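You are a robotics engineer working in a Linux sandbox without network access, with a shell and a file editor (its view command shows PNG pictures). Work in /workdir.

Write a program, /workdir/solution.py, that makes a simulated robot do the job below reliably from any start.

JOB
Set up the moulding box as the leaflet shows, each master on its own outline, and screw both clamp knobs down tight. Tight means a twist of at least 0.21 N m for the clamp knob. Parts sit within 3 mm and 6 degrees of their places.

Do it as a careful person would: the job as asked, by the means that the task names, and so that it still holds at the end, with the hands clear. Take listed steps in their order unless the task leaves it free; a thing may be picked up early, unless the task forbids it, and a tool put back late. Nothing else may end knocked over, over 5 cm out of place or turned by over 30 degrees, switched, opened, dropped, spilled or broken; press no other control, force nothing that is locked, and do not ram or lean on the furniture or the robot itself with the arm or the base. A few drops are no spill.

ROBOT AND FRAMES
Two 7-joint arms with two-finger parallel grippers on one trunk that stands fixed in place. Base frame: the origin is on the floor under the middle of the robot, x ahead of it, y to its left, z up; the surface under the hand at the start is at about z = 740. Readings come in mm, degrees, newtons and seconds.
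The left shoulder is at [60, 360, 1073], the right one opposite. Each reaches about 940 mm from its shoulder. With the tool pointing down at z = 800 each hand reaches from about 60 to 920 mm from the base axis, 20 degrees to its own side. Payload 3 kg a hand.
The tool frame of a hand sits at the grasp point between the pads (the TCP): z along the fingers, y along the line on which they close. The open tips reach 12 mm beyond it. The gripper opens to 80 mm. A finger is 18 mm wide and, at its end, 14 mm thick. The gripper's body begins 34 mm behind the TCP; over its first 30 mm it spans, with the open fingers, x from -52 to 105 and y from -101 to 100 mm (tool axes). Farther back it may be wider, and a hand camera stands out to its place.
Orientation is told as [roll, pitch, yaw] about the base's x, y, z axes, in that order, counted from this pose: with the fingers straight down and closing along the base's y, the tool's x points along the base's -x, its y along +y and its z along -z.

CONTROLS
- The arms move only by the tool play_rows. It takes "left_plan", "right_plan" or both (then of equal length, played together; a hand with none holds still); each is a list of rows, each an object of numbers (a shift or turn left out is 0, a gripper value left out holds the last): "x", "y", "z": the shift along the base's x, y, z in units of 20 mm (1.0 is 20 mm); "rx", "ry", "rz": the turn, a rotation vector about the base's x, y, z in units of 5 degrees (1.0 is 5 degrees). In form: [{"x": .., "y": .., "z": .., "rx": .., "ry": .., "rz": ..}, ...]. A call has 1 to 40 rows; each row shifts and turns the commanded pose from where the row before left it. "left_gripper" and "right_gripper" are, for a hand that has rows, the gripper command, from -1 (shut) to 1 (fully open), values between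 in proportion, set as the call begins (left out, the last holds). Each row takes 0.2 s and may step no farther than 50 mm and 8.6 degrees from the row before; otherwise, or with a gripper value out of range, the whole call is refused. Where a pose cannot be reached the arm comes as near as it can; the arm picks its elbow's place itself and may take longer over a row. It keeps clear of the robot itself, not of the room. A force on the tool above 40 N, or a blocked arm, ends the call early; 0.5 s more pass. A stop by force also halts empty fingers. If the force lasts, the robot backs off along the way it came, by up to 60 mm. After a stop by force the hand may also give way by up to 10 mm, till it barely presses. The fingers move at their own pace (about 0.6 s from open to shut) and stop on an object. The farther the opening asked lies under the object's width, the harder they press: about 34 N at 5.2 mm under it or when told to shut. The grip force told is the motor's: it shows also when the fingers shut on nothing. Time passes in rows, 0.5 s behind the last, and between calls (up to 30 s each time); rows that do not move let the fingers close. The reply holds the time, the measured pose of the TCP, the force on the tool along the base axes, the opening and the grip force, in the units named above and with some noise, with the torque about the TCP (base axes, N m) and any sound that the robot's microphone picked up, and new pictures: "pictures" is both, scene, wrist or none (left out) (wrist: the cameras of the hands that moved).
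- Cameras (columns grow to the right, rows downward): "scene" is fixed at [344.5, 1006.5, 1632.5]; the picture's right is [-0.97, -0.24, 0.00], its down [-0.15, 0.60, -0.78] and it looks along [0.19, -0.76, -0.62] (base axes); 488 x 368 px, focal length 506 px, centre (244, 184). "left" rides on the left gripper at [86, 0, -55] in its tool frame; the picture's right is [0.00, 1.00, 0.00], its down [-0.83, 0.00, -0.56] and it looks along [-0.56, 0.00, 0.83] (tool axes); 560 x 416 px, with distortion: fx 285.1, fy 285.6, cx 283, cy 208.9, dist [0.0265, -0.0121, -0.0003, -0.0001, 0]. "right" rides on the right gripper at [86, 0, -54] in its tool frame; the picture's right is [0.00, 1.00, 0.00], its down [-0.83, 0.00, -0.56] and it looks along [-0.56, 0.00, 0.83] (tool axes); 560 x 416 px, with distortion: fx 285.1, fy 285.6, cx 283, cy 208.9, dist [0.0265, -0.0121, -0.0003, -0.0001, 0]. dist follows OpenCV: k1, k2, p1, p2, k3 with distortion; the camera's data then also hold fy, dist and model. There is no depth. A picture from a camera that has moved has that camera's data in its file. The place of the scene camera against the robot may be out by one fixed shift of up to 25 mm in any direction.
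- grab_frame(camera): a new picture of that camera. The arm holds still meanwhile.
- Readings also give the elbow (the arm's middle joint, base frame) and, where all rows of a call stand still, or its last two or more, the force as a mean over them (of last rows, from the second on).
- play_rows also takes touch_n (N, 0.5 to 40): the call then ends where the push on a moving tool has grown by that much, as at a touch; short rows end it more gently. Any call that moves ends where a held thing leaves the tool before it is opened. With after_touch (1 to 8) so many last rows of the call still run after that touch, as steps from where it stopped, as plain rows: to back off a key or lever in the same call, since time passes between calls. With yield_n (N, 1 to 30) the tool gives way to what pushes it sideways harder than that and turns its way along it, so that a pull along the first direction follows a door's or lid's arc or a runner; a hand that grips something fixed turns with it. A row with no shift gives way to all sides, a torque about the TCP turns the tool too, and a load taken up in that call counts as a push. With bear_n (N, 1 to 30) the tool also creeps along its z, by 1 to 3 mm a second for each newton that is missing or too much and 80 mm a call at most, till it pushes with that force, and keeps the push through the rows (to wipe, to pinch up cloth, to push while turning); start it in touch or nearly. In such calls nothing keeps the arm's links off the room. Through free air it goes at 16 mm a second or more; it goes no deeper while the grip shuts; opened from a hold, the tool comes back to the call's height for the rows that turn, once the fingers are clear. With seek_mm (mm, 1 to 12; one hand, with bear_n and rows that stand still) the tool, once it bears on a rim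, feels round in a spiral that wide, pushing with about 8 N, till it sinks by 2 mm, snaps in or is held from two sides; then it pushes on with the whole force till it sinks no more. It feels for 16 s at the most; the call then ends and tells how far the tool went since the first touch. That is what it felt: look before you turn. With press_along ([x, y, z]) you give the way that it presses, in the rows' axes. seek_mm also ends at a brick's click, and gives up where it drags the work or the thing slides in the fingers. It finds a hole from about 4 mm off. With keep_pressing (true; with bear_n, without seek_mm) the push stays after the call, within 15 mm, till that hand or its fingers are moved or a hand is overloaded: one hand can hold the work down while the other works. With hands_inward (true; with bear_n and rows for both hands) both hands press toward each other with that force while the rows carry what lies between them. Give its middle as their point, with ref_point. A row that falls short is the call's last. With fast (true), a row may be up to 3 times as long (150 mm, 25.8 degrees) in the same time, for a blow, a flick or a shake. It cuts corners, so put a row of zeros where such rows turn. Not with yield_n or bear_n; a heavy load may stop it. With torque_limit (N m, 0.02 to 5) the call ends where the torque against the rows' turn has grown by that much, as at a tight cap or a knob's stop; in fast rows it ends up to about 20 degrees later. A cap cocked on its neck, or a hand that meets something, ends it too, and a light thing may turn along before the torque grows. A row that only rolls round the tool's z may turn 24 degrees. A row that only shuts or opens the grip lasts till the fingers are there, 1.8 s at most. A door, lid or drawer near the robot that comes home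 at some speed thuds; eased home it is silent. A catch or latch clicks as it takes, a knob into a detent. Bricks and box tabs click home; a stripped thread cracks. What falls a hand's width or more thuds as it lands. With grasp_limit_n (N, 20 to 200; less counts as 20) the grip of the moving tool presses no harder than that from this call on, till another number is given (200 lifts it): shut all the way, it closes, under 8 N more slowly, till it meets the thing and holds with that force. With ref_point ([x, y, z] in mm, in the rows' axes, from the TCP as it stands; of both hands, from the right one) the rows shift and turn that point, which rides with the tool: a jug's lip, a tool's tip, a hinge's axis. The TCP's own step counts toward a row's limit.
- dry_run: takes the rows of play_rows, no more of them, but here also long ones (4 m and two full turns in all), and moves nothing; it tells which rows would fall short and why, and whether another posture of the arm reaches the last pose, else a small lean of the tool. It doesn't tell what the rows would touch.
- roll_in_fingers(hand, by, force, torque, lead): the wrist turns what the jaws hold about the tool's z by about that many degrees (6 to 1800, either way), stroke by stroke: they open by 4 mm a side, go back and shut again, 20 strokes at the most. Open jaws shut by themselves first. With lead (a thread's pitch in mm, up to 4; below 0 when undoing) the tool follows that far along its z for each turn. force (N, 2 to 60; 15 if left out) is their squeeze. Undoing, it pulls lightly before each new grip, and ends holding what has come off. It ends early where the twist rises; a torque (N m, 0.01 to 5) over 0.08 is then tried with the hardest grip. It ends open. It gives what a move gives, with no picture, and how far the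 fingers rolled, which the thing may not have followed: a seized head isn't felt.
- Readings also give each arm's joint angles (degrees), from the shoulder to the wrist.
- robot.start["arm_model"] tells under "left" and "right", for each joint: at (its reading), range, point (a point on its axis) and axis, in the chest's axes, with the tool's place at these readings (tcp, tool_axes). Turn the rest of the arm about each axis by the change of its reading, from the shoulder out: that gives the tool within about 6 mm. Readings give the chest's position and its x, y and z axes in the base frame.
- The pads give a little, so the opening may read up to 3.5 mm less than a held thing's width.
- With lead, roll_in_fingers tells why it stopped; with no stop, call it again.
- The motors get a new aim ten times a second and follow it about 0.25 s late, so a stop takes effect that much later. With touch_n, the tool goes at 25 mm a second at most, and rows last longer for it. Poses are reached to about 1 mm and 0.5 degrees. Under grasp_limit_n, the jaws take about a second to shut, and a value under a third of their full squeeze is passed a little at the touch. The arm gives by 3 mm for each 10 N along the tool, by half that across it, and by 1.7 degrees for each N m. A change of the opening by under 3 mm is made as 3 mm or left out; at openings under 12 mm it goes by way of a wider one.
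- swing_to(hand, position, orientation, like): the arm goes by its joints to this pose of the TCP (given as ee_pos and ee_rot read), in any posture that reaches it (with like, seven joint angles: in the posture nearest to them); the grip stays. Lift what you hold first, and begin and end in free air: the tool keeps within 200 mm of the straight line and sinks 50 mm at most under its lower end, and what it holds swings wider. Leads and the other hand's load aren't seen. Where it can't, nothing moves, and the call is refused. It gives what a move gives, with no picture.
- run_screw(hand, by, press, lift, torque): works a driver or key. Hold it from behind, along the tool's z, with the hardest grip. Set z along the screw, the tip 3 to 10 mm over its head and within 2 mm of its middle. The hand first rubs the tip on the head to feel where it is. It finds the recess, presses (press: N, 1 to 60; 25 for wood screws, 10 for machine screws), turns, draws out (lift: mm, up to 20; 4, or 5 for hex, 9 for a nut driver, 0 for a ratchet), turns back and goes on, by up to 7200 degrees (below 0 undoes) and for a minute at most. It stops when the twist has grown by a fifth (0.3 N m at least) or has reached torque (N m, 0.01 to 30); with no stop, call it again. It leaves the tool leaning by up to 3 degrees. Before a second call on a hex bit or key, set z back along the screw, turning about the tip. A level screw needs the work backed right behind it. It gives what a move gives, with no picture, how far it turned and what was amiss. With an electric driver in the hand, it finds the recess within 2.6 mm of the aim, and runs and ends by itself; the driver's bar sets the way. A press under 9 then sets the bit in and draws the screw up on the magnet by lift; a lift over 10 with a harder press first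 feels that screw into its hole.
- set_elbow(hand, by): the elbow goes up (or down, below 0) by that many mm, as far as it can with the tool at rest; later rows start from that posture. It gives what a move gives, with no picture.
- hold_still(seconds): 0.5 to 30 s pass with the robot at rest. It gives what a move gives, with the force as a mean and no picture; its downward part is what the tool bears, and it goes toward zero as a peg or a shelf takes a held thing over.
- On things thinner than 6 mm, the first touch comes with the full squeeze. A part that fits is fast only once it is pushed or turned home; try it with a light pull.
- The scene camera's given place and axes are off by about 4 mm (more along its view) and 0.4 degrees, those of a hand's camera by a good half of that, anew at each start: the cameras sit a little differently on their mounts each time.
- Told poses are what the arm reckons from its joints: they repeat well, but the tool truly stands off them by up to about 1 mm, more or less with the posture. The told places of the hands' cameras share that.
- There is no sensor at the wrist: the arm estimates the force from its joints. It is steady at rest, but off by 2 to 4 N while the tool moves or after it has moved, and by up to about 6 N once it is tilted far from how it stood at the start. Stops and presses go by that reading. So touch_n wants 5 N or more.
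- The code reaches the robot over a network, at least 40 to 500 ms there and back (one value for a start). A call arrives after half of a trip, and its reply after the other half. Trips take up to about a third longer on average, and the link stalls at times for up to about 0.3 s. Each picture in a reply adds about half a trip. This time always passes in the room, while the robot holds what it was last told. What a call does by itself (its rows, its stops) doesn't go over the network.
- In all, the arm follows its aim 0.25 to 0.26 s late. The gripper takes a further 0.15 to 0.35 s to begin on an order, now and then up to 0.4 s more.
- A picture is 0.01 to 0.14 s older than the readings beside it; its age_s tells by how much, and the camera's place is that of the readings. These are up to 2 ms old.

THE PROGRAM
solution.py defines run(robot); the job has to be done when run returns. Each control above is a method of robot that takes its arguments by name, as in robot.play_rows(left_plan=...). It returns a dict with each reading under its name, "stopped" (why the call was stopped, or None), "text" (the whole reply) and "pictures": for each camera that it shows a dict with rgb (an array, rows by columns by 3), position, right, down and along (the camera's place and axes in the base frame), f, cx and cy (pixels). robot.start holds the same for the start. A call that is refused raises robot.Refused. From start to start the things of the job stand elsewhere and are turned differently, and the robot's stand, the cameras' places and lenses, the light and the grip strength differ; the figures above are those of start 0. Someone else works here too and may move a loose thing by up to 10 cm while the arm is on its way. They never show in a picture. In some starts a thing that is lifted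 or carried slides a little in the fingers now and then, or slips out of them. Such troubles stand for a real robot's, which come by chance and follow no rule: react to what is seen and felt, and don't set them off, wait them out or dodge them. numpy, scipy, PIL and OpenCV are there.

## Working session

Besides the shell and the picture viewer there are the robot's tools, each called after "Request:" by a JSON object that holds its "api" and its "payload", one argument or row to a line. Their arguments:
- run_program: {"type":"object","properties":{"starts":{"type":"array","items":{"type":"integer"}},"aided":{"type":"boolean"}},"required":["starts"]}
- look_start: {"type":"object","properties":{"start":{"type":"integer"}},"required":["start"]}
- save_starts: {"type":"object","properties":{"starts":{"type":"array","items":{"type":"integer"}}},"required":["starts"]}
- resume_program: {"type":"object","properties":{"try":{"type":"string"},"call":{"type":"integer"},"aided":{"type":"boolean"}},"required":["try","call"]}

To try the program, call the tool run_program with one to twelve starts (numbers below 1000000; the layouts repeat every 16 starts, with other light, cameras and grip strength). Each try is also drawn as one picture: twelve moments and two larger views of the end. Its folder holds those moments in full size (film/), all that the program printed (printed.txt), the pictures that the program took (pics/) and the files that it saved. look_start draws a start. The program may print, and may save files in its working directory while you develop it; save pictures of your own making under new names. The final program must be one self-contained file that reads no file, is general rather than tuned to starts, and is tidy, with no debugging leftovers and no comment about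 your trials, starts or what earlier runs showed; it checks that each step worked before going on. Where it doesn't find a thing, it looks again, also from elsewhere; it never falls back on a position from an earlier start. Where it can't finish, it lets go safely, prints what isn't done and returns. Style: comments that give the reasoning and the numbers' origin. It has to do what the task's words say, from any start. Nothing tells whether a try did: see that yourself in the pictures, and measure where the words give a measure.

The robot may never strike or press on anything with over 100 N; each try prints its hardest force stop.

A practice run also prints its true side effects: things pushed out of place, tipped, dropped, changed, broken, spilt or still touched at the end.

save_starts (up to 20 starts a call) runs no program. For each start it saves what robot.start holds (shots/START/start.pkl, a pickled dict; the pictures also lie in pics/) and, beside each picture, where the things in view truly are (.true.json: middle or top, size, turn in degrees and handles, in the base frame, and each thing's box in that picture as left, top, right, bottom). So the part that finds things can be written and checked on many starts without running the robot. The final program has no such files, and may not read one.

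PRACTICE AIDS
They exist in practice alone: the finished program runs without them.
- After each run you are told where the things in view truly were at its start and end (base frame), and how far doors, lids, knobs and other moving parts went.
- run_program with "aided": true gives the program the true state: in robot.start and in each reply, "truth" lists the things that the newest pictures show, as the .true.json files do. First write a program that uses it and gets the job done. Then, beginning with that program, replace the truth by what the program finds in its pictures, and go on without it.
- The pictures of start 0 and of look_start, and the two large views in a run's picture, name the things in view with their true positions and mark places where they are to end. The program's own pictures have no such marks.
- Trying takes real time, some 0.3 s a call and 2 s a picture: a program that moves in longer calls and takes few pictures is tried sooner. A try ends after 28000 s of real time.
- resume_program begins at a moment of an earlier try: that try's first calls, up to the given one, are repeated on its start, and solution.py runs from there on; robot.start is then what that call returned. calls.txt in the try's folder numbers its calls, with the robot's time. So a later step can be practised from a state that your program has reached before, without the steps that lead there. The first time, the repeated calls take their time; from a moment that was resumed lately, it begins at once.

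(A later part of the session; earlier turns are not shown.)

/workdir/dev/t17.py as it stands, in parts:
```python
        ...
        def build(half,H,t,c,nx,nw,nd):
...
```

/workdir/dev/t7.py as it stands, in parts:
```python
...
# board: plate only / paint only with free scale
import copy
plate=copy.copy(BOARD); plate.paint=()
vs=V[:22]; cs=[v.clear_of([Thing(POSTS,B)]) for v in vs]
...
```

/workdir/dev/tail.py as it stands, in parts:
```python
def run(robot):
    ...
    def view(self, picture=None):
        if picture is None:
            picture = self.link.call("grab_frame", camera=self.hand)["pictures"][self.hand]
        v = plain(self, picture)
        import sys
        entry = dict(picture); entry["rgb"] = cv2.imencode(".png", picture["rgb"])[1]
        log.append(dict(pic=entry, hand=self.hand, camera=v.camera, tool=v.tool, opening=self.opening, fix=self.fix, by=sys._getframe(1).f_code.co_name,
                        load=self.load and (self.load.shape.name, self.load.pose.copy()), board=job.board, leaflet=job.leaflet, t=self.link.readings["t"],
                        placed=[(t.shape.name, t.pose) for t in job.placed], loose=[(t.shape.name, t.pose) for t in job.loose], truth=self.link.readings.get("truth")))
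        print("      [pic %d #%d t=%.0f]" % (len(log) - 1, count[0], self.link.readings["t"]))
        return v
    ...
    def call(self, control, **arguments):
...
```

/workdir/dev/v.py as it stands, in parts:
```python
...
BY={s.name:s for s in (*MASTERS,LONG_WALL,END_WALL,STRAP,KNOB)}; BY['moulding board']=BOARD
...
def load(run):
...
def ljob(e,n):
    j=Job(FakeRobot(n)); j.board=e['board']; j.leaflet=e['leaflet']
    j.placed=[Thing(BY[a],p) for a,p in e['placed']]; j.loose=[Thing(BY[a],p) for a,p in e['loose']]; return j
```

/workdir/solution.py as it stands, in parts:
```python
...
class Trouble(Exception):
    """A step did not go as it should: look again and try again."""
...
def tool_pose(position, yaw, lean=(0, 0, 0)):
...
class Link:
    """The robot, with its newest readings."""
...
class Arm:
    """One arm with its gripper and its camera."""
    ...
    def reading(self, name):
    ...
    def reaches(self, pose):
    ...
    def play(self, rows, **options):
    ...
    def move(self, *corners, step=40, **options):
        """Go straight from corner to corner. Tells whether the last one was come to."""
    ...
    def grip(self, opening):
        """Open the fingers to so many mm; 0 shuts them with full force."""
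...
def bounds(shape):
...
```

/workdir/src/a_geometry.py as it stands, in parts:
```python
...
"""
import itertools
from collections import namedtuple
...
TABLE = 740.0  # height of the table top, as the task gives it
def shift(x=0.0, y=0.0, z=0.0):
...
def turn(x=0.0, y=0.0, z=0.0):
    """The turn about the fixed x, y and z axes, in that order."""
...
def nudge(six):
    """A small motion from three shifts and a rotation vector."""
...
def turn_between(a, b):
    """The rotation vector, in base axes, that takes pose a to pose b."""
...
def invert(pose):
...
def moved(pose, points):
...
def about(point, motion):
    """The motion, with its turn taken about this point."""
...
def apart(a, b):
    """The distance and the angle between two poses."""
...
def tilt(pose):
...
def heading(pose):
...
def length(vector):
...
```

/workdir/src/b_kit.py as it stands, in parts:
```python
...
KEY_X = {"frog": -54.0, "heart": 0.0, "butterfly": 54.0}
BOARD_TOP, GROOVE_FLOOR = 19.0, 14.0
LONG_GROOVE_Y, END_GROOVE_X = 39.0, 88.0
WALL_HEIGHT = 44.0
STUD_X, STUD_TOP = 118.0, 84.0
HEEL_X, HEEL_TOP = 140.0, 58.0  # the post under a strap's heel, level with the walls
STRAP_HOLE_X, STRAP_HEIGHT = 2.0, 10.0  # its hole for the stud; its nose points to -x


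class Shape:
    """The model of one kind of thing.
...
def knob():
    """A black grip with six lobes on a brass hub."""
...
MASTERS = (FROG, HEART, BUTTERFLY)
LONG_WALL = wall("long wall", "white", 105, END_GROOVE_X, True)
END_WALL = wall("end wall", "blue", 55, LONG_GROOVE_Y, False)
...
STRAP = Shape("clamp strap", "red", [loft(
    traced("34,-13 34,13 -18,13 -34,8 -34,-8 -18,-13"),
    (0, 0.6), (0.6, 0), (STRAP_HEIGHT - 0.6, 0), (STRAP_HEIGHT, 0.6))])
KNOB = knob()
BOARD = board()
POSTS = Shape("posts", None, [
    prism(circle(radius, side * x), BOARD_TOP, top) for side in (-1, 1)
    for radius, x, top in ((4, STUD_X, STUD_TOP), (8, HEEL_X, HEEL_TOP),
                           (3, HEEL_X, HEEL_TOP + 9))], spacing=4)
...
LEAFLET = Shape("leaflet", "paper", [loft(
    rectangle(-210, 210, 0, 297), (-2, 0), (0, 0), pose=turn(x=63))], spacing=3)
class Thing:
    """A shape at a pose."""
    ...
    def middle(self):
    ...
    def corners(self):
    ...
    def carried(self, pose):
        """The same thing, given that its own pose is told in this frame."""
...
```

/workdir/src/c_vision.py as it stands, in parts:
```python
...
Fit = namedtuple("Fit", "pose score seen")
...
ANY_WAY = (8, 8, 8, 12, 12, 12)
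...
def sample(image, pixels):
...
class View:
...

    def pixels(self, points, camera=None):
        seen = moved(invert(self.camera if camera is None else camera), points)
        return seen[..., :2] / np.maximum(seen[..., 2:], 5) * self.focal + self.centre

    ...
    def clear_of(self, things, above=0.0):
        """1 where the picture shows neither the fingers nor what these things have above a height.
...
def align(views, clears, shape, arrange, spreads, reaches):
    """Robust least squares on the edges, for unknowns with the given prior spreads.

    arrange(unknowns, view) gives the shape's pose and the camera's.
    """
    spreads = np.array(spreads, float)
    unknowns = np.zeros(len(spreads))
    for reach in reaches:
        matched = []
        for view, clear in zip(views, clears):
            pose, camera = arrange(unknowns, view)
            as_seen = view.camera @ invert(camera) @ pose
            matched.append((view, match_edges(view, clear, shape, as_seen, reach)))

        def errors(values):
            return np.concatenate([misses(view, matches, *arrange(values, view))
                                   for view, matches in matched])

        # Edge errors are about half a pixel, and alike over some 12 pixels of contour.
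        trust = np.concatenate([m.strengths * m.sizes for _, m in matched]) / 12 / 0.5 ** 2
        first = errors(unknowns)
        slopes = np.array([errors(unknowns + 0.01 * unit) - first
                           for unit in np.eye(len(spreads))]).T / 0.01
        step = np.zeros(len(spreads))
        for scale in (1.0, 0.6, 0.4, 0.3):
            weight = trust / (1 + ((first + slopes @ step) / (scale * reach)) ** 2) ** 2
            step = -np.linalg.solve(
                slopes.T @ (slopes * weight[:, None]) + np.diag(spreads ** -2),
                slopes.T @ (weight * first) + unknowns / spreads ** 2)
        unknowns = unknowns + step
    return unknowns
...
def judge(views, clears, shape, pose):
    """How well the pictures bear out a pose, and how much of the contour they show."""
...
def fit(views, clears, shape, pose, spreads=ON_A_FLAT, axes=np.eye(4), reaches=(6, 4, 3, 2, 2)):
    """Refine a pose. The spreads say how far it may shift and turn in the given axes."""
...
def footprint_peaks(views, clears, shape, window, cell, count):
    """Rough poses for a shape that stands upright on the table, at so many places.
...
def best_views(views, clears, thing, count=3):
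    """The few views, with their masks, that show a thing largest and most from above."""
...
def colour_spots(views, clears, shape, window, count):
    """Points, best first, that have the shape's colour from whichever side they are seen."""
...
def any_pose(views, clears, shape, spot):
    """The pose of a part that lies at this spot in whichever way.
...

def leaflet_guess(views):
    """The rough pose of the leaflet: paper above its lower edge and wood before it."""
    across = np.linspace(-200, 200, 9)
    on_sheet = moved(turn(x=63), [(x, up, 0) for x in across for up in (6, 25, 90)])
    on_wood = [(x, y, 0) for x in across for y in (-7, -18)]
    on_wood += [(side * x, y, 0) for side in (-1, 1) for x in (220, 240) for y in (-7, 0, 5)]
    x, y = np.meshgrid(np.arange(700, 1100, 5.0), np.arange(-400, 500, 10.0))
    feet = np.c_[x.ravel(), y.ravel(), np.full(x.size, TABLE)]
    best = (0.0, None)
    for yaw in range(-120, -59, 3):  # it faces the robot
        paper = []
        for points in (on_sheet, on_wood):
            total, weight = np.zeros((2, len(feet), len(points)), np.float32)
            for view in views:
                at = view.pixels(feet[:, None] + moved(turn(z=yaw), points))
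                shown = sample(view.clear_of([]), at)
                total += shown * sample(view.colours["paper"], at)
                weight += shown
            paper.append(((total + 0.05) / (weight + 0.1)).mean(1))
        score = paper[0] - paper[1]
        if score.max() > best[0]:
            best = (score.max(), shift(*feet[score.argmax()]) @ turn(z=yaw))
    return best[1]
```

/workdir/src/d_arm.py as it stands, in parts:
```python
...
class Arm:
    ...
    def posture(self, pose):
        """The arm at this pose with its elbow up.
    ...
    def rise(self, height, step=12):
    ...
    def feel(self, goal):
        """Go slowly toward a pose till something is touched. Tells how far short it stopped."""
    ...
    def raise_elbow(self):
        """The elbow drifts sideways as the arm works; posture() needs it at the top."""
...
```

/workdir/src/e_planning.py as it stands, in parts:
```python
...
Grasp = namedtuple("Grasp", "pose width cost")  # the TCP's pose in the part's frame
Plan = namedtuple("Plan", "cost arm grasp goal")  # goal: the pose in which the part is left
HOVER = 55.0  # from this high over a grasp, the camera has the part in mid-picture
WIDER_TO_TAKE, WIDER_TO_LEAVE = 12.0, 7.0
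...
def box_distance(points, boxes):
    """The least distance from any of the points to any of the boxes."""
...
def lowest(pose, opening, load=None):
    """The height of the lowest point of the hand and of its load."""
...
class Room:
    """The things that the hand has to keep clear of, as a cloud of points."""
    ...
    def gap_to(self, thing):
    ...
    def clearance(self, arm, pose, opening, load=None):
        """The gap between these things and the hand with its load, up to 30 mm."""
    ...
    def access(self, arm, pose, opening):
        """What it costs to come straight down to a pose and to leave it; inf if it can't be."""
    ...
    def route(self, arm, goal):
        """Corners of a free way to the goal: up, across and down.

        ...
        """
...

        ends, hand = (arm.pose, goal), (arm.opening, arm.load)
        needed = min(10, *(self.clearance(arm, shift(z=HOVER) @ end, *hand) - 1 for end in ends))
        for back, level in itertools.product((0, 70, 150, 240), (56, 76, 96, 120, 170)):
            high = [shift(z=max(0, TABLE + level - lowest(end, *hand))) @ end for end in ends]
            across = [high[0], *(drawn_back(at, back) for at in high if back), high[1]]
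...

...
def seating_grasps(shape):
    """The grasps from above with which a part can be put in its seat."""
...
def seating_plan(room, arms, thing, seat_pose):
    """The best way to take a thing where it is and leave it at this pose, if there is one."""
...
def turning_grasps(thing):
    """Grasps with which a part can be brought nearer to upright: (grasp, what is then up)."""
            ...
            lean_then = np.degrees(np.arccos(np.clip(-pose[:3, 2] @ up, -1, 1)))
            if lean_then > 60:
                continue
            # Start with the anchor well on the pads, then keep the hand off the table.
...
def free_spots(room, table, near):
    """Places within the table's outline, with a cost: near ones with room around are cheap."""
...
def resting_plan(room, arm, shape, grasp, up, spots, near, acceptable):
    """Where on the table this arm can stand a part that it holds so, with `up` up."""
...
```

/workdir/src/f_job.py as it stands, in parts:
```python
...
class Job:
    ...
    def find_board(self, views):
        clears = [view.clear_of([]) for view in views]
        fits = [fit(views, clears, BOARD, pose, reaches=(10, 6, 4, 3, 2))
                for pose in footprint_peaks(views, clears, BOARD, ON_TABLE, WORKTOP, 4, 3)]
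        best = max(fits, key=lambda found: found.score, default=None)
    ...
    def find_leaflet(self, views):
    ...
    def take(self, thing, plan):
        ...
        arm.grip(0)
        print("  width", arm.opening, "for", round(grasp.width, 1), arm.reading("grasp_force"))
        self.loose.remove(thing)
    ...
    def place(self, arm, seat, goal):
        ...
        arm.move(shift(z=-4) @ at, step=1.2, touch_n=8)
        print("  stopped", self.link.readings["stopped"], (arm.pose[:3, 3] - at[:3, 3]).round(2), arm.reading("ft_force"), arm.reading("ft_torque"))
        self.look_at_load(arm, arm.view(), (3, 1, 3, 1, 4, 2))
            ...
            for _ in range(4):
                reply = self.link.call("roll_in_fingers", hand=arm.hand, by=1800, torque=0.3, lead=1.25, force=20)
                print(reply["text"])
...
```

View /tmp/a.png

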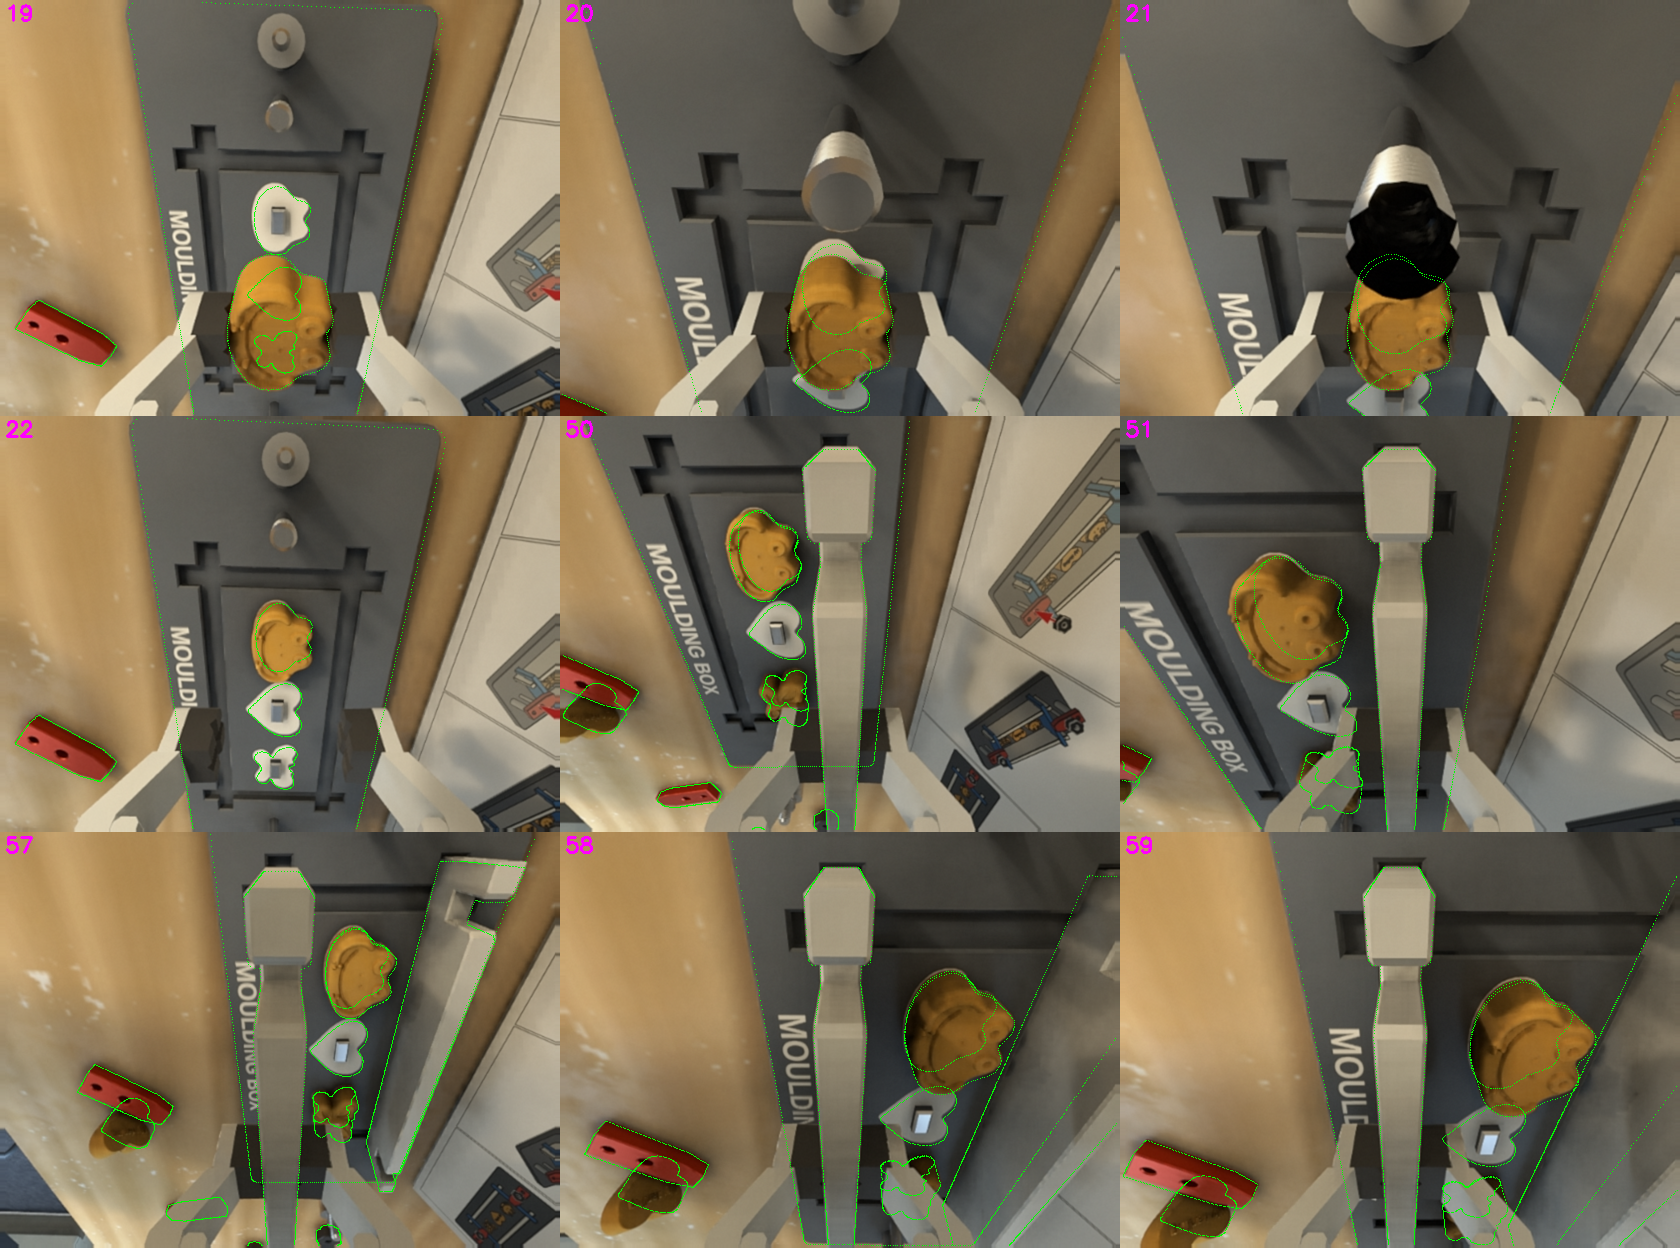

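```bash
cd /workdir && mv src/f_job.py dev/f_job_old.txt && cat > src/f_scene.py <<'E'
# ---------------------------------------------------------------- what is where

WORKTOP = (340, 1020, -540, 740)  # x and y of all that the arms can get at
FOUND = 0.4  # right poses score 0.55 and more, wrong ones under 0.35


class Seat(Thing):
    """A part's place in the board's frame. entry: from how high over it the part is guided."""

    def __init__(self, shape, pose, entry):
        super().__init__(shape, pose)
        self.entry, self.filled, self.tight = entry, False, shape is not KNOB


def leaflet_steps():
    """The seats, step by step in the leaflet's order."""
    ends = (np.eye(4), turn(z=180))
    return (
        [Seat(shape, shift(x, 0, BOARD_TOP), 5) for shape, x in zip(MASTERS, KEY_X.values())],
        [Seat(LONG_WALL, end @ shift(0, LONG_GROOVE_Y, GROOVE_FLOOR), 6) for end in ends],
        [Seat(END_WALL, end @ shift(END_GROOVE_X, 0, GROOVE_FLOOR) @ turn(z=90), WALL_HEIGHT)
         for end in ends],
        [Seat(STRAP, end @ shift(STUD_X - STRAP_HOLE_X, 0, HEEL_TOP), STUD_TOP - HEEL_TOP)
         for end in ends],
        [Seat(KNOB, end @ shift(STUD_X, 0, KNOB_LOOSE), STUD_TOP - KNOB_LOOSE) for end in ends])


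def overlap(a, b):
    """Whether the middle of either thing lies within the other."""
    return any(box_distance(moved(invert(one.pose), [other.middle]), one.shape.bounds[None]) < 3
               for one, other in ((a, b), (b, a)))


def best_of(fits):
    return max(fits, key=lambda found: found.score, default=Fit(None, 0.0, 0.0))


class Scene:
    """What is known of the table, and the ways of looking at it."""

    def __init__(self, robot):
        self.link = Link(robot)
        self.arms = [Arm(self.link, hand) for hand in ("left", "right")]
        self.steps = leaflet_steps()
        self.seats = list(itertools.chain(*self.steps))
        self.board = self.leaflet = None  # their poses
        self.table = None  # an outline within which there surely is table top
        self.loose = []  # the parts that lie about, where they were last seen
        self.lost = []  # parts that are no longer there, where they were last known to be

    def on_board(self, but=None):
        things = [Thing(POSTS, np.eye(4))] + [seat for seat in self.seats if seat.filled]
        return [thing.carried(self.board) for thing in things if thing is not but]

    def things(self, but=None):
        things = [thing for thing in self.loose if thing is not but]
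        if self.leaflet is not None:
            things += [Thing(LEAFLET, self.leaflet), Thing(BOARD, self.board), *self.on_board(but)]
        return things

    def travel(self, arm, goal):
        """Take a hand to a pose by a free way, with the other hand out of the way."""
        other = self.arms[arm is self.arms[0]]
        if goal is not arm.home and max(apart(other.pose, other.home)) > 10:
            self.travel(other, other.home)
        for _ in range(2):
            arm.raise_elbow()
            if arm.move(*Room(self.things()).route(arm, goal), step=30 if arm.load else 42):
                return
            if self.link.readings["stopped"]:
                break
        arm.shunned.append(goal)
        raise Trouble(f"the {arm.hand} hand did not get where it was sent")

    def overview(self):
        """Pictures of the whole table, from over the leaflet's height of 265 mm."""
        views = []
        for arm in self.arms:
            arm.grip(80)
            for x in (660, 430):
                goal = tool_pose((x, 70 + 310 * arm.side, TABLE + 280), 0)
                if self.leaflet is None:
                    arm.move(goal)
                else:
                    self.travel(arm, goal)
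                views.append(arm.view())
        return views

    def views_round(self, spot, height, arm=None):
        """Pictures of a spot from three sides, from as near to this height as the hand gets."""
        arm = arm or min(self.arms, key=lambda arm: length(arm.shoulder - spot))
        room, bearing, views = Room(self.things()), arm.bearing(spot), []
        if not arm.load:
            arm.grip(80)
        for yaw in (bearing - 75, bearing, bearing + 75):
            # So far behind the spot, the camera has it in the middle of the picture.
            over = spot + moved(turn(z=yaw), (45 - 0.48 * height, 0, height))
            goals = (tool_pose(over + moved(turn(z=bearing), (-back, 0, up)), yaw)
                     for back in range(0, 300, 25) for up in (0, 35, 70))
            for goal in goals:
                if (arm.reaches(goal) and arm.posture(goal).slack > 15
                        and room.clearance(arm, goal, arm.opening, arm.load) > 20):
                    self.travel(arm, goal)
                    views.append(arm.view())
                    break
        if not views:
            raise Trouble("there is no place to look from")
        return views

    def find_board(self, views):
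        clears = [view.clear_of([]) for view in views]
        found = best_of(fit(views, clears, BOARD, pose, reaches=(10, 6, 4, 3, 2))
                        for pose in footprint_peaks(views, clears, BOARD, WORKTOP, 4, 3))
        if found.score < FOUND:
            raise Trouble("the board is not to be seen")
        self.board = found.pose

    def calibrate(self, arm, far_views):
        """Find the camera's true place on the hand, from the board seen from several sides.

        Only from near do the outlines tell for sure which way round the board lies.
        """
        arm.fix = np.eye(4)
        views = self.views_round(self.board[:3, 3], 175, arm) + far_views
        clears = [view.clear_of(self.on_board()) for view in views]
        results = []
        for board in (self.board, self.board @ turn(z=180)):
            def arrange(unknowns, view):
                return (shift(*unknowns[:2]) @ board @ turn(z=unknowns[2]),
                        view.camera @ nudge(unknowns[3:]))

            # The task puts the mount's error at 2 to 3 mm and 0.25 degrees.
            unknowns = align(views, clears, BOARD, arrange,
                             (9, 9, 9, 3, 3, 4, 0.3, 0.3, 0.3), (8, 5, 3, 2, 2))
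            pose, fix = arrange(unknowns, views[0])[0], nudge(unknowns[3:])
            fixed = [view.corrected(fix) for view in views]
            results.append((judge(fixed, clears, BOARD, pose), fix, fixed))
            print("  calibrate", arm.hand, unknowns.round(2), results[-1][0][1:])  # DEBUG
        found, arm.fix, views = max(results, key=lambda result: result[0].score)
        if found.score < FOUND:
            raise Trouble("the board is not to be seen from near")
        self.board = found.pose
        return views

    def look_round(self):
        """Find the board, the leaflet and the parts that stand upright on the table."""
        self.leaflet = None
        views = self.overview()
        self.find_board(views)
        self.leaflet = find_leaflet(views)
        views = self.calibrate(self.arms[1], views[2:]) + self.calibrate(self.arms[0], views[:2])
        clears = [view.clear_of(self.things()) for view in views]
        fits = [(shape, fit(*best_views(views, clears, Thing(shape, pose)), shape, pose))
                for shape in dict.fromkeys(self.missing())
                for pose in footprint_peaks(views, clears, shape, WORKTOP, 2, 6)]
        for shape, found in sorted(fits, key=lambda entry: -entry[1].score):
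            thing = Thing(shape, found.pose)
            if (found.score > FOUND and shape in self.missing()
                    and not any(overlap(thing, other) for other in self.loose)):
                self.loose.append(thing)
                print("  found", shape.name, thing.middle.round(1), round(heading(thing.pose), 1), round(found.score, 2))  # DEBUG
        standing = np.vstack([thing.corners for thing in self.things()])
        self.table = cv2.convexHull(
            standing[standing[:, 2] < TABLE + 6, :2].astype(np.float32))[:, 0]

    def missing(self):
        """The shapes of the parts whose whereabouts are not known."""
        shapes = [seat.shape for seat in self.seats if not seat.filled]
        for thing in self.loose + [arm.load for arm in self.arms if arm.load]:
            shapes.remove(thing.shape)
        return shapes

    def clears_for(self, views, shape, height):
        """Masks for a search: without the like-coloured things, and what may hide the part."""
        things = self.things()
        alike = [thing for thing in things if thing.shape.colour in (shape.colour, "paper")]
        return [view.clear_of(alike) * view.clear_of(things, height) for view in views]

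    def search(self, views, shape, window):
        """Look closely at each likely spot in these pictures. Tells whether the part was there."""
        spots = []
        for height in (TABLE, TABLE + BOARD_TOP + 1, TABLE + HEEL_TOP + 1):
            for spot in colour_spots(views, self.clears_for(views, shape, height), shape, window, 2):
                if all(length(spot - other) > shape.radius for other in spots):
                    spots.append(spot)
        guesses = []
        for spot in spots:
            guess = Thing(shape, shift(*spot - shape.middle))
            guesses.append(any_pose(*best_views(
                views, self.clears_for(views, shape, spot[2]), guess), shape, spot))
            print("  spot", spot, guesses[-1][1:], round(tilt(guesses[-1].pose)))  # DEBUG
        for guess in sorted(guesses, key=lambda found: -found.score)[:2]:
            if guess.score > FOUND / 2 and self.examine(Thing(shape, guess.pose)):
                return True
        return False

    def examine(self, guess):
        """Find from near how a part lies that is about there, and note it."""
        shape = guess.shape
        views = self.views_round(guess.middle, 80 + shape.radius)
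        clears = self.clears_for(views, shape, guess.middle[2])
        found = best_of([fit(views, clears, shape, guess.pose, ANY_WAY),
                         any_pose(views, clears, shape, guess.middle)])
        thing = Thing(shape, found.pose)
        if shape is STRAP and tilt(thing.pose) > 90:  # its two faces are alike
            thing.pose = thing.pose @ about(shape.middle, turn(x=180))
        if tilt(thing.pose) < 8 and thing.pose[2, 3] < TABLE + 4:
            flat = shift(*thing.pose[:2, 3], TABLE) @ turn(z=heading(thing.pose))
            thing.pose = fit(views, clears, shape, flat).pose
        print("  examined", shape.name, thing.middle.round(1), "tilt", round(tilt(thing.pose)), round(heading(thing.pose)), found[1:])  # DEBUG
        if found.score < FOUND or any(overlap(thing, other) for other in self.loose):
            return False
        for seat in self.seats:
            if seat.shape is shape and not seat.filled and self.is_home(seat, thing.pose):
                seat.filled = True
                return True
        self.loose.append(thing)
        return True

    def is_home(self, seat, pose):
        """Whether a part at this pose is in its seat, as far as pictures can tell."""
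        want = seat.carried(self.board)
        angle = min(apart(pose, want.pose @ twin)[1] for twin in seat.shape.twins)
        return (length(Thing(seat.shape, pose).middle - want.middle) < 3
                and (tilt(pose) if seat.shape is KNOB else angle) < 6)

    def find_missing(self):
        """Search for each missing part: first where it was lost, then all over the table."""
        while self.lost:
            thing = self.lost.pop()
            x, y, _ = thing.middle
            reach = 110 + thing.shape.radius  # it may have been moved by 100 mm
            self.search(self.views_round(np.array([x, y, TABLE]), 230), thing.shape,
                        (x - reach, x + reach, y - reach, y + reach))
        if self.missing():
            views = self.overview() + self.views_round(self.board[:3, 3], 230)
            for shape in self.missing():
                self.search(views, shape, WORKTOP)
E
cat > src/g_job.py <<'E'
# ---------------------------------------------------------------- the job

PITCH = 1.25  # of the studs' M8 thread
TWIST = 0.3  # N m: the 0.21 asked for, and a margin for the arm's estimate of it
PATIENCE = 14  # moves and mishaps that one part may take
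# Spreads in the tool's axes for a part that has stayed put in the fingers, and one that has slid.
HELD_FIRM = (0.7, 0.7, 0.7, 0.7, 1, 2)
HELD_SLID = (3, 0.7, 5, 0.7, 6, 2)


class Job(Scene):
    """The handling of the parts."""

    def take(self, thing, plan):
        """Pick a part up. Tells whether it was done; if the part has shifted, it is not."""
        arm, grasp, shape = plan.arm, plan.grasp, thing.shape
        opening = grasp.width + WIDER_TO_TAKE
        self.travel(arm, shift(z=HOVER) @ thing.pose @ grasp.pose)
        arm.grip(opening)
        view = arm.view()
        clear = view.clear_of(self.things(but=thing), thing.middle[2])
        spreads = (20, 20, 0.7, 0.3, 0.3, 20) if tilt(thing.pose) < 2 else (6, 6, 0.7, 2, 2, 6)
        found = fit([view], [clear], shape, thing.pose, spreads, reaches=(10, 6, 4, 3, 2, 2))
        print("take", shape.name, arm.hand, "cost", round(plan.cost, 1), "lean", round(180 - tilt(thing.pose @ grasp.pose)), (found.pose[:3, 3] - thing.pose[:3, 3]).round(1), turn_between(thing.pose, found.pose).round(1), np.round(found[1:], 2))  # DEBUG
        shifted = np.greater(apart(found.pose, thing.pose), (8, 8)).any()
        if found.score > 0.5:
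            thing.pose = found.pose
            if shifted:
                return False
        at = thing.pose @ grasp.pose
        self.loose.remove(thing)
        try:
            if found.score <= 0.5:
                raise Trouble(f"the {shape.name} is no longer where it was")
            arm.move(shift(z=35) @ at, step=12)
            if arm.feel(at) > 2.5:
                arm.shunned.append(at)
                raise Trouble(f"the fingers met something at the {shape.name}")
            arm.grip(0)
            print("  width", arm.opening, "for", round(grasp.width, 1), arm.reading("grasp_force"), (arm.pose[:3, 3] - at[:3, 3]).round(1))  # DEBUG
            if not -4 < arm.opening - grasp.width < 3:
                arm.shunned.append(at)
                arm.grip(max(opening, arm.opening + WIDER_TO_LEAVE))
                raise Trouble(f"the fingers did not close on the {shape.name} as they should")
        except Trouble:
            self.lost.append(thing)
            raise
        # The pads have drawn the part to the middle between them.
        held = invert(arm.pose) @ thing.pose
        arm.load = Thing(shape, shift(y=-(held @ grasp.pose)[1, 3]) @ held)
        arm.view()  # DEBUG
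        arm.rise(30, step=10)
        return True

    def look_at_load(self, arm, view):
        """See how the part sits in the fingers now."""
        shape, known = arm.load.shape, arm.load.carried(view.tool)
        clears = [view.clear_of(self.on_board(), known.middle[2])]
        firm = fit([view], clears, shape, known.pose, HELD_FIRM, view.tool)
        slid = best_of(
            fit([view], clears, shape, view.tool @ slide @ arm.load.pose, HELD_SLID, view.tool,
                (12, 8, 5, 3, 2, 2))
            for slide in (np.eye(4), shift(z=5), turn(y=8), turn(y=-8)))
        for name, one in (("firm", firm), ("slid", slid)):  # DEBUG
            change = invert(view.tool) @ one.pose  # DEBUG
            print("  ", name, (moved(change, shape.middle) - arm.load.middle).round(1), turn_between(arm.load.pose, change).round(1), np.round(one[1:], 2), arm.opening)  # DEBUG
        found = slid if slid.score > firm.score + 0.15 else firm
        if found.score < 0.25:
            raise Trouble(f"the {shape.name} sits askew in the fingers")
        return invert(view.tool) @ found.pose, found is slid

    def look_at_board(self, view, load=None):
        """The board as this picture has it, which shares the picture's errors with the load."""
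        hiding = self.on_board() + self.loose + ([load.carried(view.tool)] if load else [])
        found = fit([view], [view.clear_of(hiding)], BOARD, self.board,
                    (3, 3, 0.5, 0.01, 0.01, 1), reaches=(8, 5, 3, 2, 2))
        print("   board", (found.pose[:3, 3] - self.board[:3, 3]).round(2), turn_between(self.board, found.pose).round(2), np.round(found[1:], 2))  # DEBUG
        if found.score < FOUND:
            raise Trouble("the board is no longer where it was")
        self.board = found.pose

    def lower_into(self, arm, seat, place):
        """Bring the held part down into a place on the board. Tells whether it went in."""
        def aim(height):
            return shift(z=height) @ self.board @ place @ invert(held)

        # A first look from over the studs, a second from as low as they hide nothing.
        held = arm.load.pose
        for height in (max(STUD_TOP + 12 - place[2, 3], seat.entry + 30), max(seat.entry + 12, 42)):
            self.travel(arm, aim(height))
            view = arm.view()
            held, has_slid = self.look_at_load(arm, view)
            if has_slid:
                arm.load.pose = held
            self.look_at_board(view, Thing(seat.shape, held))
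        arm.move(aim(seat.entry + 12), step=12)
        arm.move(aim(seat.entry + 4), step=3)
        print("   off aim", (arm.pose[:3, 3] - aim(seat.entry + 4)[:3, 3]).round(2), turn_between(aim(0), arm.pose).round(2))  # DEBUG
        # What misses its key, groove or stud stays 5 mm high or more.
        arm.feel(aim(-5))
        print("   stopped", (arm.pose[:3, 3] - aim(0)[:3, 3]).round(2), arm.reading("ft_force"), arm.reading("ft_torque"))  # DEBUG
        for _ in range(2):
            if arm.pose[2, 3] - aim(0)[2, 3] > 3.2:
                arm.play([{}] * 5, bear_n=10, seek_mm=4, press_along=[0, 0, -1])
                print("   SEEK", (arm.pose[:3, 3] - aim(0)[:3, 3]).round(2), self.link.readings["stopped"])  # DEBUG
        return arm.pose[2, 3] - aim(0)[2, 3] <= 3.2

    def put_in(self, arm, seat, goal):
        """Seat the held part, let go of it and see that it is in."""
        place = invert(self.board) @ goal
        if not any(self.lower_into(arm, seat, place) for _ in range(2)):
            raise Trouble(f"the {seat.shape.name} does not go in")
        arm.load, seat.filled, seat.pose = None, True, place
        arm.grip(arm.opening + WIDER_TO_LEAVE + 1)
        arm.rise(HOVER)
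        view = arm.view()
        self.look_at_board(view)
        self.check_seat([view], seat)

    def check_seat(self, views, seat):
        want = seat.carried(self.board)
        clears = [view.clear_of(self.on_board(but=seat), want.middle[2]) for view in views]
        yaws = (0, 20, 40) if seat.shape is KNOB else (0,)
        found = best_of(fit(views, clears, seat.shape, want.pose @ turn(z=yaw),
                            (2, 2, 1, 1.5, 1.5, 10 if seat.shape is KNOB else 3)) for yaw in yaws)
        print("   placed", seat.shape.name, (moved(found.pose, seat.shape.middle) - want.middle).round(2), turn_between(want.pose, found.pose).round(1), np.round(found[1:], 2))  # DEBUG
        if found.score < 0.25 or not self.is_home(seat, found.pose):
            print("   CHECK FAILED")  # DEBUG

    def set_down(self, arm, goal):
        """Stand the held part on the table at this pose."""
        shape = arm.load.shape
        self.travel(arm, shift(z=40) @ goal @ invert(arm.load.pose))
        try:
            arm.load.pose = self.look_at_load(arm, arm.view())[0]
        except Trouble:
            pass  # then it is set down by feel alone
        at = goal @ invert(arm.load.pose)
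        arm.move(shift(z=max(20, TABLE + 20 - lowest(at, arm.opening))) @ at, step=8)
        arm.feel(shift(z=-20) @ at)
        thing, arm.load = arm.load.carried(arm.pose), None
        print("  set down", shape.name, thing.middle.round(1), (arm.pose[:3, 3] - at[:3, 3]).round(1), "tilt", round(tilt(thing.pose)))  # DEBUG
        arm.grip(arm.opening + WIDER_TO_TAKE)
        arm.rise(max(HOVER, thing.corners[:, 2].max() + 25 - lowest(arm.pose, arm.opening)))
        if tilt(thing.pose) < 4:
            thing.pose = shift(*thing.pose[:2, 3], TABLE) @ turn(z=heading(thing.pose))
            self.loose.append(thing)
            return
        self.loose.append(thing)  # for the hand to keep clear of while it looks
        views = self.views_round(thing.middle, 80 + shape.radius)
        self.loose.remove(thing)
        if not self.examine(thing, views):
            self.lost.append(thing)
            raise Trouble(f"the {shape.name} did not stay where it was set down")

    def put_aside(self, arm):
        """Set down, upright and anywhere, a part that could not be seated."""
        room, grasp = Room(self.things()), Grasp(invert(arm.load.pose), arm.opening, 0)
        now = arm.load.carried(arm.pose)
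        plan = resting_plan(room, arm, now.shape, grasp, now.pose[2, :3],
                            free_spots(room, self.table, now.middle), arm.pose, lambda goal: True)
        if plan is None:
            raise Trouble(f"there is no place for the {now.shape.name}")
        self.set_down(arm, plan.goal)

    def tighten(self, seat):
        """Screw down a knob that sits on its stud."""
        room = Room(self.things(but=seat))
        plan = screwing_plan(room, self.arms, seat.carried(self.board))
        if plan is None:
            raise Trouble("no hand can turn the clamp knob")
        arm, grasp = plan.arm, plan.grasp
        self.travel(arm, shift(z=HOVER) @ self.board @ seat.pose @ grasp.pose)
        arm.grip(grasp.width + WIDER_TO_TAKE)
        self.look_at_board(arm.view())
        at = self.board @ seat.pose @ grasp.pose
        arm.move(shift(z=30) @ at, step=12)
        if arm.feel(at) > 2.5:
            raise Trouble("the fingers met something at the clamp knob")
        for _ in range(5):
            reply = self.link.call("roll_in_fingers", hand=arm.hand, by=1800, force=20,
                                   torque=TWIST, lead=PITCH)
            print("   rolled", reply["fingers rolled"], (arm.pose[:3, 3] - at[:3, 3]).round(2), reply["stopped"])  # DEBUG
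            if reply["stopped"]:
                break
        seat.pose = shift(z=KNOB_TIGHT - seat.pose[2, 3]) @ seat.pose
        arm.rise(HOVER)
        if "torque asked" not in (reply["stopped"] or ""):
            raise Trouble("the clamp knob did not come tight")
        view = arm.view()
        self.look_at_board(view)
        self.check_seat([view], seat)
        seat.tight = True

    def fill_one(self, seats):
        """Seat one part of this step, or else bring one nearer to it."""
        def best_seating(room, thing):
            plans = [(seating_plan(room, self.arms, thing, self.board @ seat.pose), seat)
                     for seat in seats if seat.shape is thing.shape]
            return min((entry for entry in plans if entry[0]), default=None,
                       key=lambda entry: entry[0].cost)

        parts = [thing for thing in self.loose if any(thing.shape is seat.shape for seat in seats)]
        if not parts:
            raise Trouble(f"the {seats[0].shape.name} is not to be found")
        # What has fallen on the board is in the way of the others.
        parts = [thing for thing in parts if thing.corners[:, 2].max() > TABLE + BOARD_TOP
                 and Room([Thing(BOARD, self.board)]).gap_to(thing) < 4] or parts
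        rooms = [Room(self.things(but=thing)) for thing in parts]
        options = [(*entry, thing) for room, thing in zip(rooms, parts)
                   if tilt(thing.pose) < 25 and (entry := best_seating(room, thing))]
        if options:
            plan, seat, thing = min(options, key=lambda option: option[0].cost)
            if self.take(thing, plan):
                self.put_in(plan.arm, seat, plan.goal)
            return
        for room, thing in zip(rooms, parts):
            plan = turning_plan(room, self.arms, thing, self.table,
                                lambda upright: best_seating(room, upright) is not None)
            if plan:
                if self.take(thing, plan):
                    self.set_down(plan.arm, plan.goal)
                return
        raise Trouble(f"no hand can get at the {parts[0].shape.name}")

    def undone(self):
        return [seat for seat in self.seats if not (seat.filled and seat.tight)]

    def advance(self):
        """Do the next thing that is to be done."""
        if self.table is None:
            self.look_round()
        for arm in self.arms:
            if arm.load:
                self.put_aside(arm)
        self.find_missing()
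        for step in self.steps:
            for seat in step:
                if seat.filled and not seat.tight:
                    return self.tighten(seat)
            if not all(seat.filled for seat in step):
                return self.fill_one([seat for seat in step if not seat.filled])

    def do(self):
        fewest, rounds = len(self.seats), 0
        while self.undone() and rounds < PATIENCE:
            try:
                self.advance()
            except Trouble as trouble:
                print(f"Trouble: {trouble}.")
                if isinstance(trouble, Dropped):
                    self.lost.append(trouble.thing)
            rounds = 0 if len(self.undone()) < fewest else rounds + 1
            fewest = min(fewest, len(self.undone()))
        for arm in self.arms:
            self.travel(arm, arm.home)
        for seat in self.undone():
            print(f"Not done: a {seat.shape.name} is not {'tight' if seat.filled else 'in place'}.")
E
python3 - <<'E'
import re
def sub(f,a,b,n=1):
    s=open(f).read(); assert a in s,(f,a); open(f,'w').write(s.replace(a,b) if n==0 else s.replace(a,b,n))
sub('src/f_scene.py','''if guess.score > FOUND / 2 and self.examine(Thing(shape, guess.pose)):
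                return True''','''thing = Thing(shape, guess.pose)
            if guess.score > FOUND / 2 and self.examine(
                    thing, self.views_round(thing.middle, 80 + shape.radius)):
                return True''')
sub('src/f_scene.py','''    def examine(self, guess):
        """Find from near how a part lies that is about there, and note it."""
        shape = guess.shape
        views = self.views_round(guess.middle, 80 + shape.radius)
''','''    def examine(self, guess, views):
        """Find in close pictures how a part lies that is about there, and note it."""
        shape = guess.shape
''')
sub('src/b_kit.py','''its nose points to -x
''','''its nose points to -x
KNOB_TIGHT = HEEL_TOP + STRAP_HEIGHT  # the height of a knob that is screwed down,
KNOB_LOOSE = KNOB_TIGHT + 7.5  # and of one that rests on the start of the thread
''')
sub('src/c_vision.py','''    def pixels(self, points, camera=None):''','''    def corrected(self, fix):
        """The same picture, with its camera moved a little."""
        view = copy.copy(self)
        view.camera = self.camera @ fix
        return view

    def pixels(self, points, camera=None):''')
sub('src/a_geometry.py','import itertools','import copy\nimport itertools')
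sub('src/c_vision.py','''errors(unknowns + 0.01 * unit) - first
                           for unit in''','''errors(unknowns + 0.01 * one) - first
                           for one in''')
sub('src/c_vision.py','''def leaflet_guess(views):
    """The rough pose of the leaflet: paper''','''def find_leaflet(views):
    """The pose of the leaflet: paper''')
sub('src/c_vision.py','''    best = (0.0, None)
    for yaw in range(-120''','''    clears = [view.clear_of([]) for view in views]
    best = (-np.inf, None)
    for yaw in range(-120''')
sub('src/c_vision.py','''            for view in views:
                at = view.pixels(feet[:, None] + moved(turn(z=yaw), points))
                shown = sample(view.clear_of([]), at)''','''            for view, clear in zip(views, clears):
                at = view.pixels(feet[:, None] + moved(turn(z=yaw), points))
                shown = sample(clear, at)''')
sub('src/c_vision.py','''    return best[1]''','''    return fit(views, clears, LEAFLET, best[1], reaches=(10, 6, 4, 3)).pose''')
s=open('src/e_planning.py').read()
s=s.rstrip('\n')+'''


def turning_plan(room, arms, thing, table, can_seat):
    """The best way to stand a part elsewhere, more upright, so that the work can go on."""
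    shape = thing.shape

    def leads_on(goal):
        if tilt(goal) < 45:
            return can_seat(Thing(shape, shift(*goal[:2, 3], TABLE) @ turn(z=heading(goal))))
        return any(room.access(arm, goal @ grasp.pose, grasp.width + WIDER_TO_TAKE) < 15
                   for grasp, _ in turning_grasps(Thing(shape, goal))[::3] for arm in arms)

    options = []
    for grasp, up in turning_grasps(thing):
        if len(options) >= 8 and grasp.cost + 1 >= options[7][0]:
            break
        for arm in arms:
            cost = grasp.cost + room.access(arm, thing.pose @ grasp.pose,
                                            grasp.width + WIDER_TO_TAKE)
            if cost < np.inf:
                options = sorted(options + [(cost, arm, grasp, up)], key=lambda option: option[0])
    spots = free_spots(room, table, thing.middle)
    for _, arm, grasp, up in options:
        plan = resting_plan(room, arm, shape, grasp, up, spots, thing.pose @ grasp.pose, leads_on)
        if plan:
            return plan
    return None


def screwing_plan(room, arms, knob):
    """The hand and the grasp with which to turn a knob that sits on its stud."""
    plans = [Plan(grasp.cost + room.access(arm, knob.pose @ grasp.pose, grasp.width + WIDER_TO_TAKE),
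                  arm, grasp, knob.pose) for grasp in seating_grasps(KNOB) for arm in arms]
    best = min(plans, key=lambda plan: plan.cost)
    return best if best.cost < np.inf else None
'''
open('src/e_planning.py','w').write(s)
sub('src/e_planning.py','''            if lean_then > 60:
                continue''','''            if lean_then > 60 or (up[2] < 0.8 and up @ now_up > 0.9):  # too flat, or no gain
                continue''')
# route: a short step within the column needs no detour
sub('src/e_planning.py','''        ends, hand = (arm.pose, goal), (arm.opening, arm.load)
''','''        ends, hand = (arm.pose, goal), (arm.opening, arm.load)
        if length((goal - arm.pose)[:2, 3]) < 8 and apart(*ends)[1] < 8:  # just up or down
            return [goal]
''')
sub('dev/tail.py','placed=[(t.shape.name, t.pose) for t in job.placed]','placed=[(t.shape.name, t.pose) for t in job.seats if t.filled]')
s=open('dev/v.py').read()
s=s.replace("j.placed=[Thing(BY[a],p) for a,p in e['placed']]; j.loose=[Thing(BY[a],p) for a,p in e['loose']]; return j","""j.loose=[Thing(BY[a],p) for a,p in e['loose']]
    for a,p in e['placed']:
        st=min((st for st in j.seats if st.shape is BY[a]),key=lambda st:length(st.pose[:3,3]-p[:3,3])); st.filled=True; st.pose=p
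    return j""")
open('dev/v.py','w').write(s)
E
cat > build.sh <<'E'
#!/bin/sh
cd /workdir; python3 - "$@" <<'P'
import glob,sys
files=sorted(glob.glob('src/[a-x]_*.py'))+(sys.argv[1:] or glob.glob('src/z_*.py'))
s='\n\n\n'.join(open(f).read().strip('\n') for f in files)+'\n'
if not sys.argv[1:]: s=''.join(l for l in s.splitlines(True) if not l.rstrip().endswith('# DEBUG'))
open('solution.py','w').write(s)
P
E
./build.sh dev/tail.py; cat dev/t16.py dev/t17.py | head -80; python3 -c "
import json;print(json.load(open('shots/0/pics/000_scene.true.json'))['things'][:3])"
```

```text
from v import *
from scipy.optimize import least_squares
np.set_printoptions(suppress=True,precision=3,linewidth=200)
def board_fit(V,B,free):
    p=np.zeros(19)
    F=[(v.focal.copy(),v.centre.copy()) for v in V]
    def pts(p,P):
        Q=P.copy(); paint=(np.abs(P[:,0])<100)&(np.abs(P[:,1])<40)
        k=np.round(P[:,0]/54)*54
        Q[paint,0]=(k*(1+p[9]/100)+(P[:,0]-k)*(1+p[10]/100))[paint]; Q[paint,1]*=1+p[10]/100; Q[paint,2]+=p[11]
        Q[~paint,0]*=1+p[12]/160; Q[~paint,1]*=1+p[13]/70; Q[~paint,2]*=1+p[14]/19
        return Q
    sp=np.array([99,99,99,2,2,3,.3,.3,.3]+[9]*6+[free]*3+[9])
    for reach in (6,3,2,2):
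        pose=lambda p: shift(*p[:2])@B@turn(z=p[2])
        M=[match_edges(v,v.clear_of([Thing(POSTS,B)]),BOARD,v.camera@invert(v.camera@nudge(p[3:9]))@pose(p),reach) for v in V]
        def res(p):
            for v,(f,c) in zip(V,F): v.focal=f*(1+p[15]/100); v.centre=c+p[16:18]
            return np.concatenate([(misses(v,m._replace(points=pts(p,m.points)),pose(p),v.camera@nudge(p[3:9]))+p[18]*(np.abs(m.points[:,:2])<(100,40)).all(1))*np.sqrt(m.strengths*m.sizes) for v,m in zip(V,M)]+[p/sp])
        r=least_squares(res,p,loss='cauchy',f_scale=.5); p=r.x; res(p)
    print(p[:3],p[3:9],'pitch%% %.2f size%% %.2f paintz %.2f  dx %.2f dy %.2f dz %.2f f%% %.2f c %.2f %.2f bloom %.2f'%tuple(p[9:]),round(r.cost))
    return p
S=pickle.load(open('/workdir/runs/005_start13/shots.pkl','rb'))
for free in (1e-3,3):
    board_fit([mkview(s) for s in S[:22]],shift(593,49,740)@turn(z=-91),free)
    for run,ids in ((10,(6,7,8,3,12,13)),(10,(9,10,11,14,15))):
        L=load(run); board_fit([lview(L[i],np.eye(4)) for i in ids],L[12]['board'],free)
print({k:v for k,v in L[0]['pic'].items() if k!='rgb'})
from v import *
from scipy.optimize import least_squares
np.set_printoptions(suppress=True,precision=2,linewidth=200)
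print({t['name']:t['size'] for t in truth(6) if t['name'] in BY})
for s in MASTERS: print(s.name,np.ptp(s.corners,axis=0),s.middle)
S=pickle.load(open('/workdir/runs/005_start13/shots.pkl','rb'))
import collections; print(collections.Counter(s['name'] for s in S))
B0=shift(593,49,740)@turn(z=-91)
def calib(V,B0):
    C=[v.clear_of([Thing(POSTS,B0)]) for v in V]
    arr=lambda u,v:(shift(u[0],u[1])@B0@turn(z=u[2]),v.camera@nudge(u[3:]))
    u=align(V,C,BOARD,arr,[20,20,20,2,2,4,.3,.3,.3],(8,5,3,2,2)); print(u); return nudge(u[3:]),arr(u,V[0])[0]
fix,B=calib([mkview(s) for s in S[:22]],B0); pickle.dump((fix,B),open('fix13.pkl','wb'))
V=[mkview(s,fix=fix) for s in S[:59]]
def refine(V,build,p0,P,steps):
    p=np.array(p0,float); C=[v.clear_of([]) for v in V]
    def cost(p):
        sh=build(*p); f=fit(V,C,sh,P,reaches=(3,2,2)); tot=w=0
        for v,c in zip(V,C):
            m=match_edges(v,c,sh,f.pose,2); e=misses(v,m,f.pose); k=m.sizes*m.strengths
            tot+=(k*np.log1p((e/.5)**2)).sum(); w+=k.sum()
        return tot/w
    best=cost(p); print('  start',p,round(best,3))
    for sc in (1,.5):
      for it in range(3):
        ch=False
        for i in range(len(p)):
            for d in (1,-1):
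                q=p.copy(); q[i]+=d*steps[i]*sc; c=cost(q)
                if c<best-.002: best,p,ch=c,q,True; break
        if not ch: break
    print('  end',p,round(best,3))
if __name__=='__main__':
  for nm,sh,x,y,a in(('butterfly',BUTTERFLY,482,23,-74),('heart',HEART,416,1,131),('end',END_WALL,447,340,-91),('long',LONG_WALL,720,278,-81)):
    I=[i for i in range(59) if S[i]['name']==nm]; P=shift(x,y,740)@turn(z=a)@shift(*-sh.middle[:2]); W=[V[i] for i in I]
    P=fit(W,[v.clear_of([]) for v in W],sh,P).pose; print(nm,len(I))
    if sh in MASTERS:
        refine(W,lambda i,h,c,d:Shape('x','ochre',[loft(inset(OUTLINES[nm],i),(0,0),(h-abs(d),0),(h,abs(c)))]),(.3,17,.8,1),P,(.2,.5,.4,.8))
    else:
        def build(half,H,t,c,nx,nw,nd):
            pr=[(-half,0),(half,0),(half,H)]
            for x in (nx,-nx): pr+=[(x+nw+1.5,H),(x+nw,H-2),(x+nw,nd),(x-nw,nd),(x-nw,H-2),(x-nw-1.5,H)]
            pr=np.array(pr+[(-half,H)]); c=abs(c)+.01
            st=turn(x=90) if nm=='long' else shift(z=H)@turn(x=-90)
            return Shape('x',sh.colour,[loft(pr,(-t,c),(c-t,0),(t-c,0),(t,c),pose=st)])
        refine(W[:8],build,(105 if nm=='long' else 55,44,5,.6,88.6 if nm=='long' else 39.3,6,21.5),P,(.3,.3,.15,.3,.4,.3,.6))
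[{'name': 'moulding board', 'centre': [611.0, 3.0, 782.0], 'size': [320.0, 140.0, 84.0], 'yaw': -99.0, 'tilt': 0, 'foot_top_z': [740.0, 824.0], 'box': [187, 154, 281, 247]}, {'name': 'frog master', 'centre': [647.0, -378.0, 749.0], 'size': [44.0, 33.0, 18.0], 'yaw': -129.0, 'tilt': 0, 'foot_top_z': [740.0, 758.0], 'box': [250, 121, 262, 131]}, {'name': 'heart master', 'centre': [888.0, -273.0, 749.0], 'size': [44.0, 36.0, 19.0], 'yaw': 2.0, 'tilt': 0, 'foot_top_z': [740.0, 759.0], 'box': [169, 128, 183, 138]}]
```

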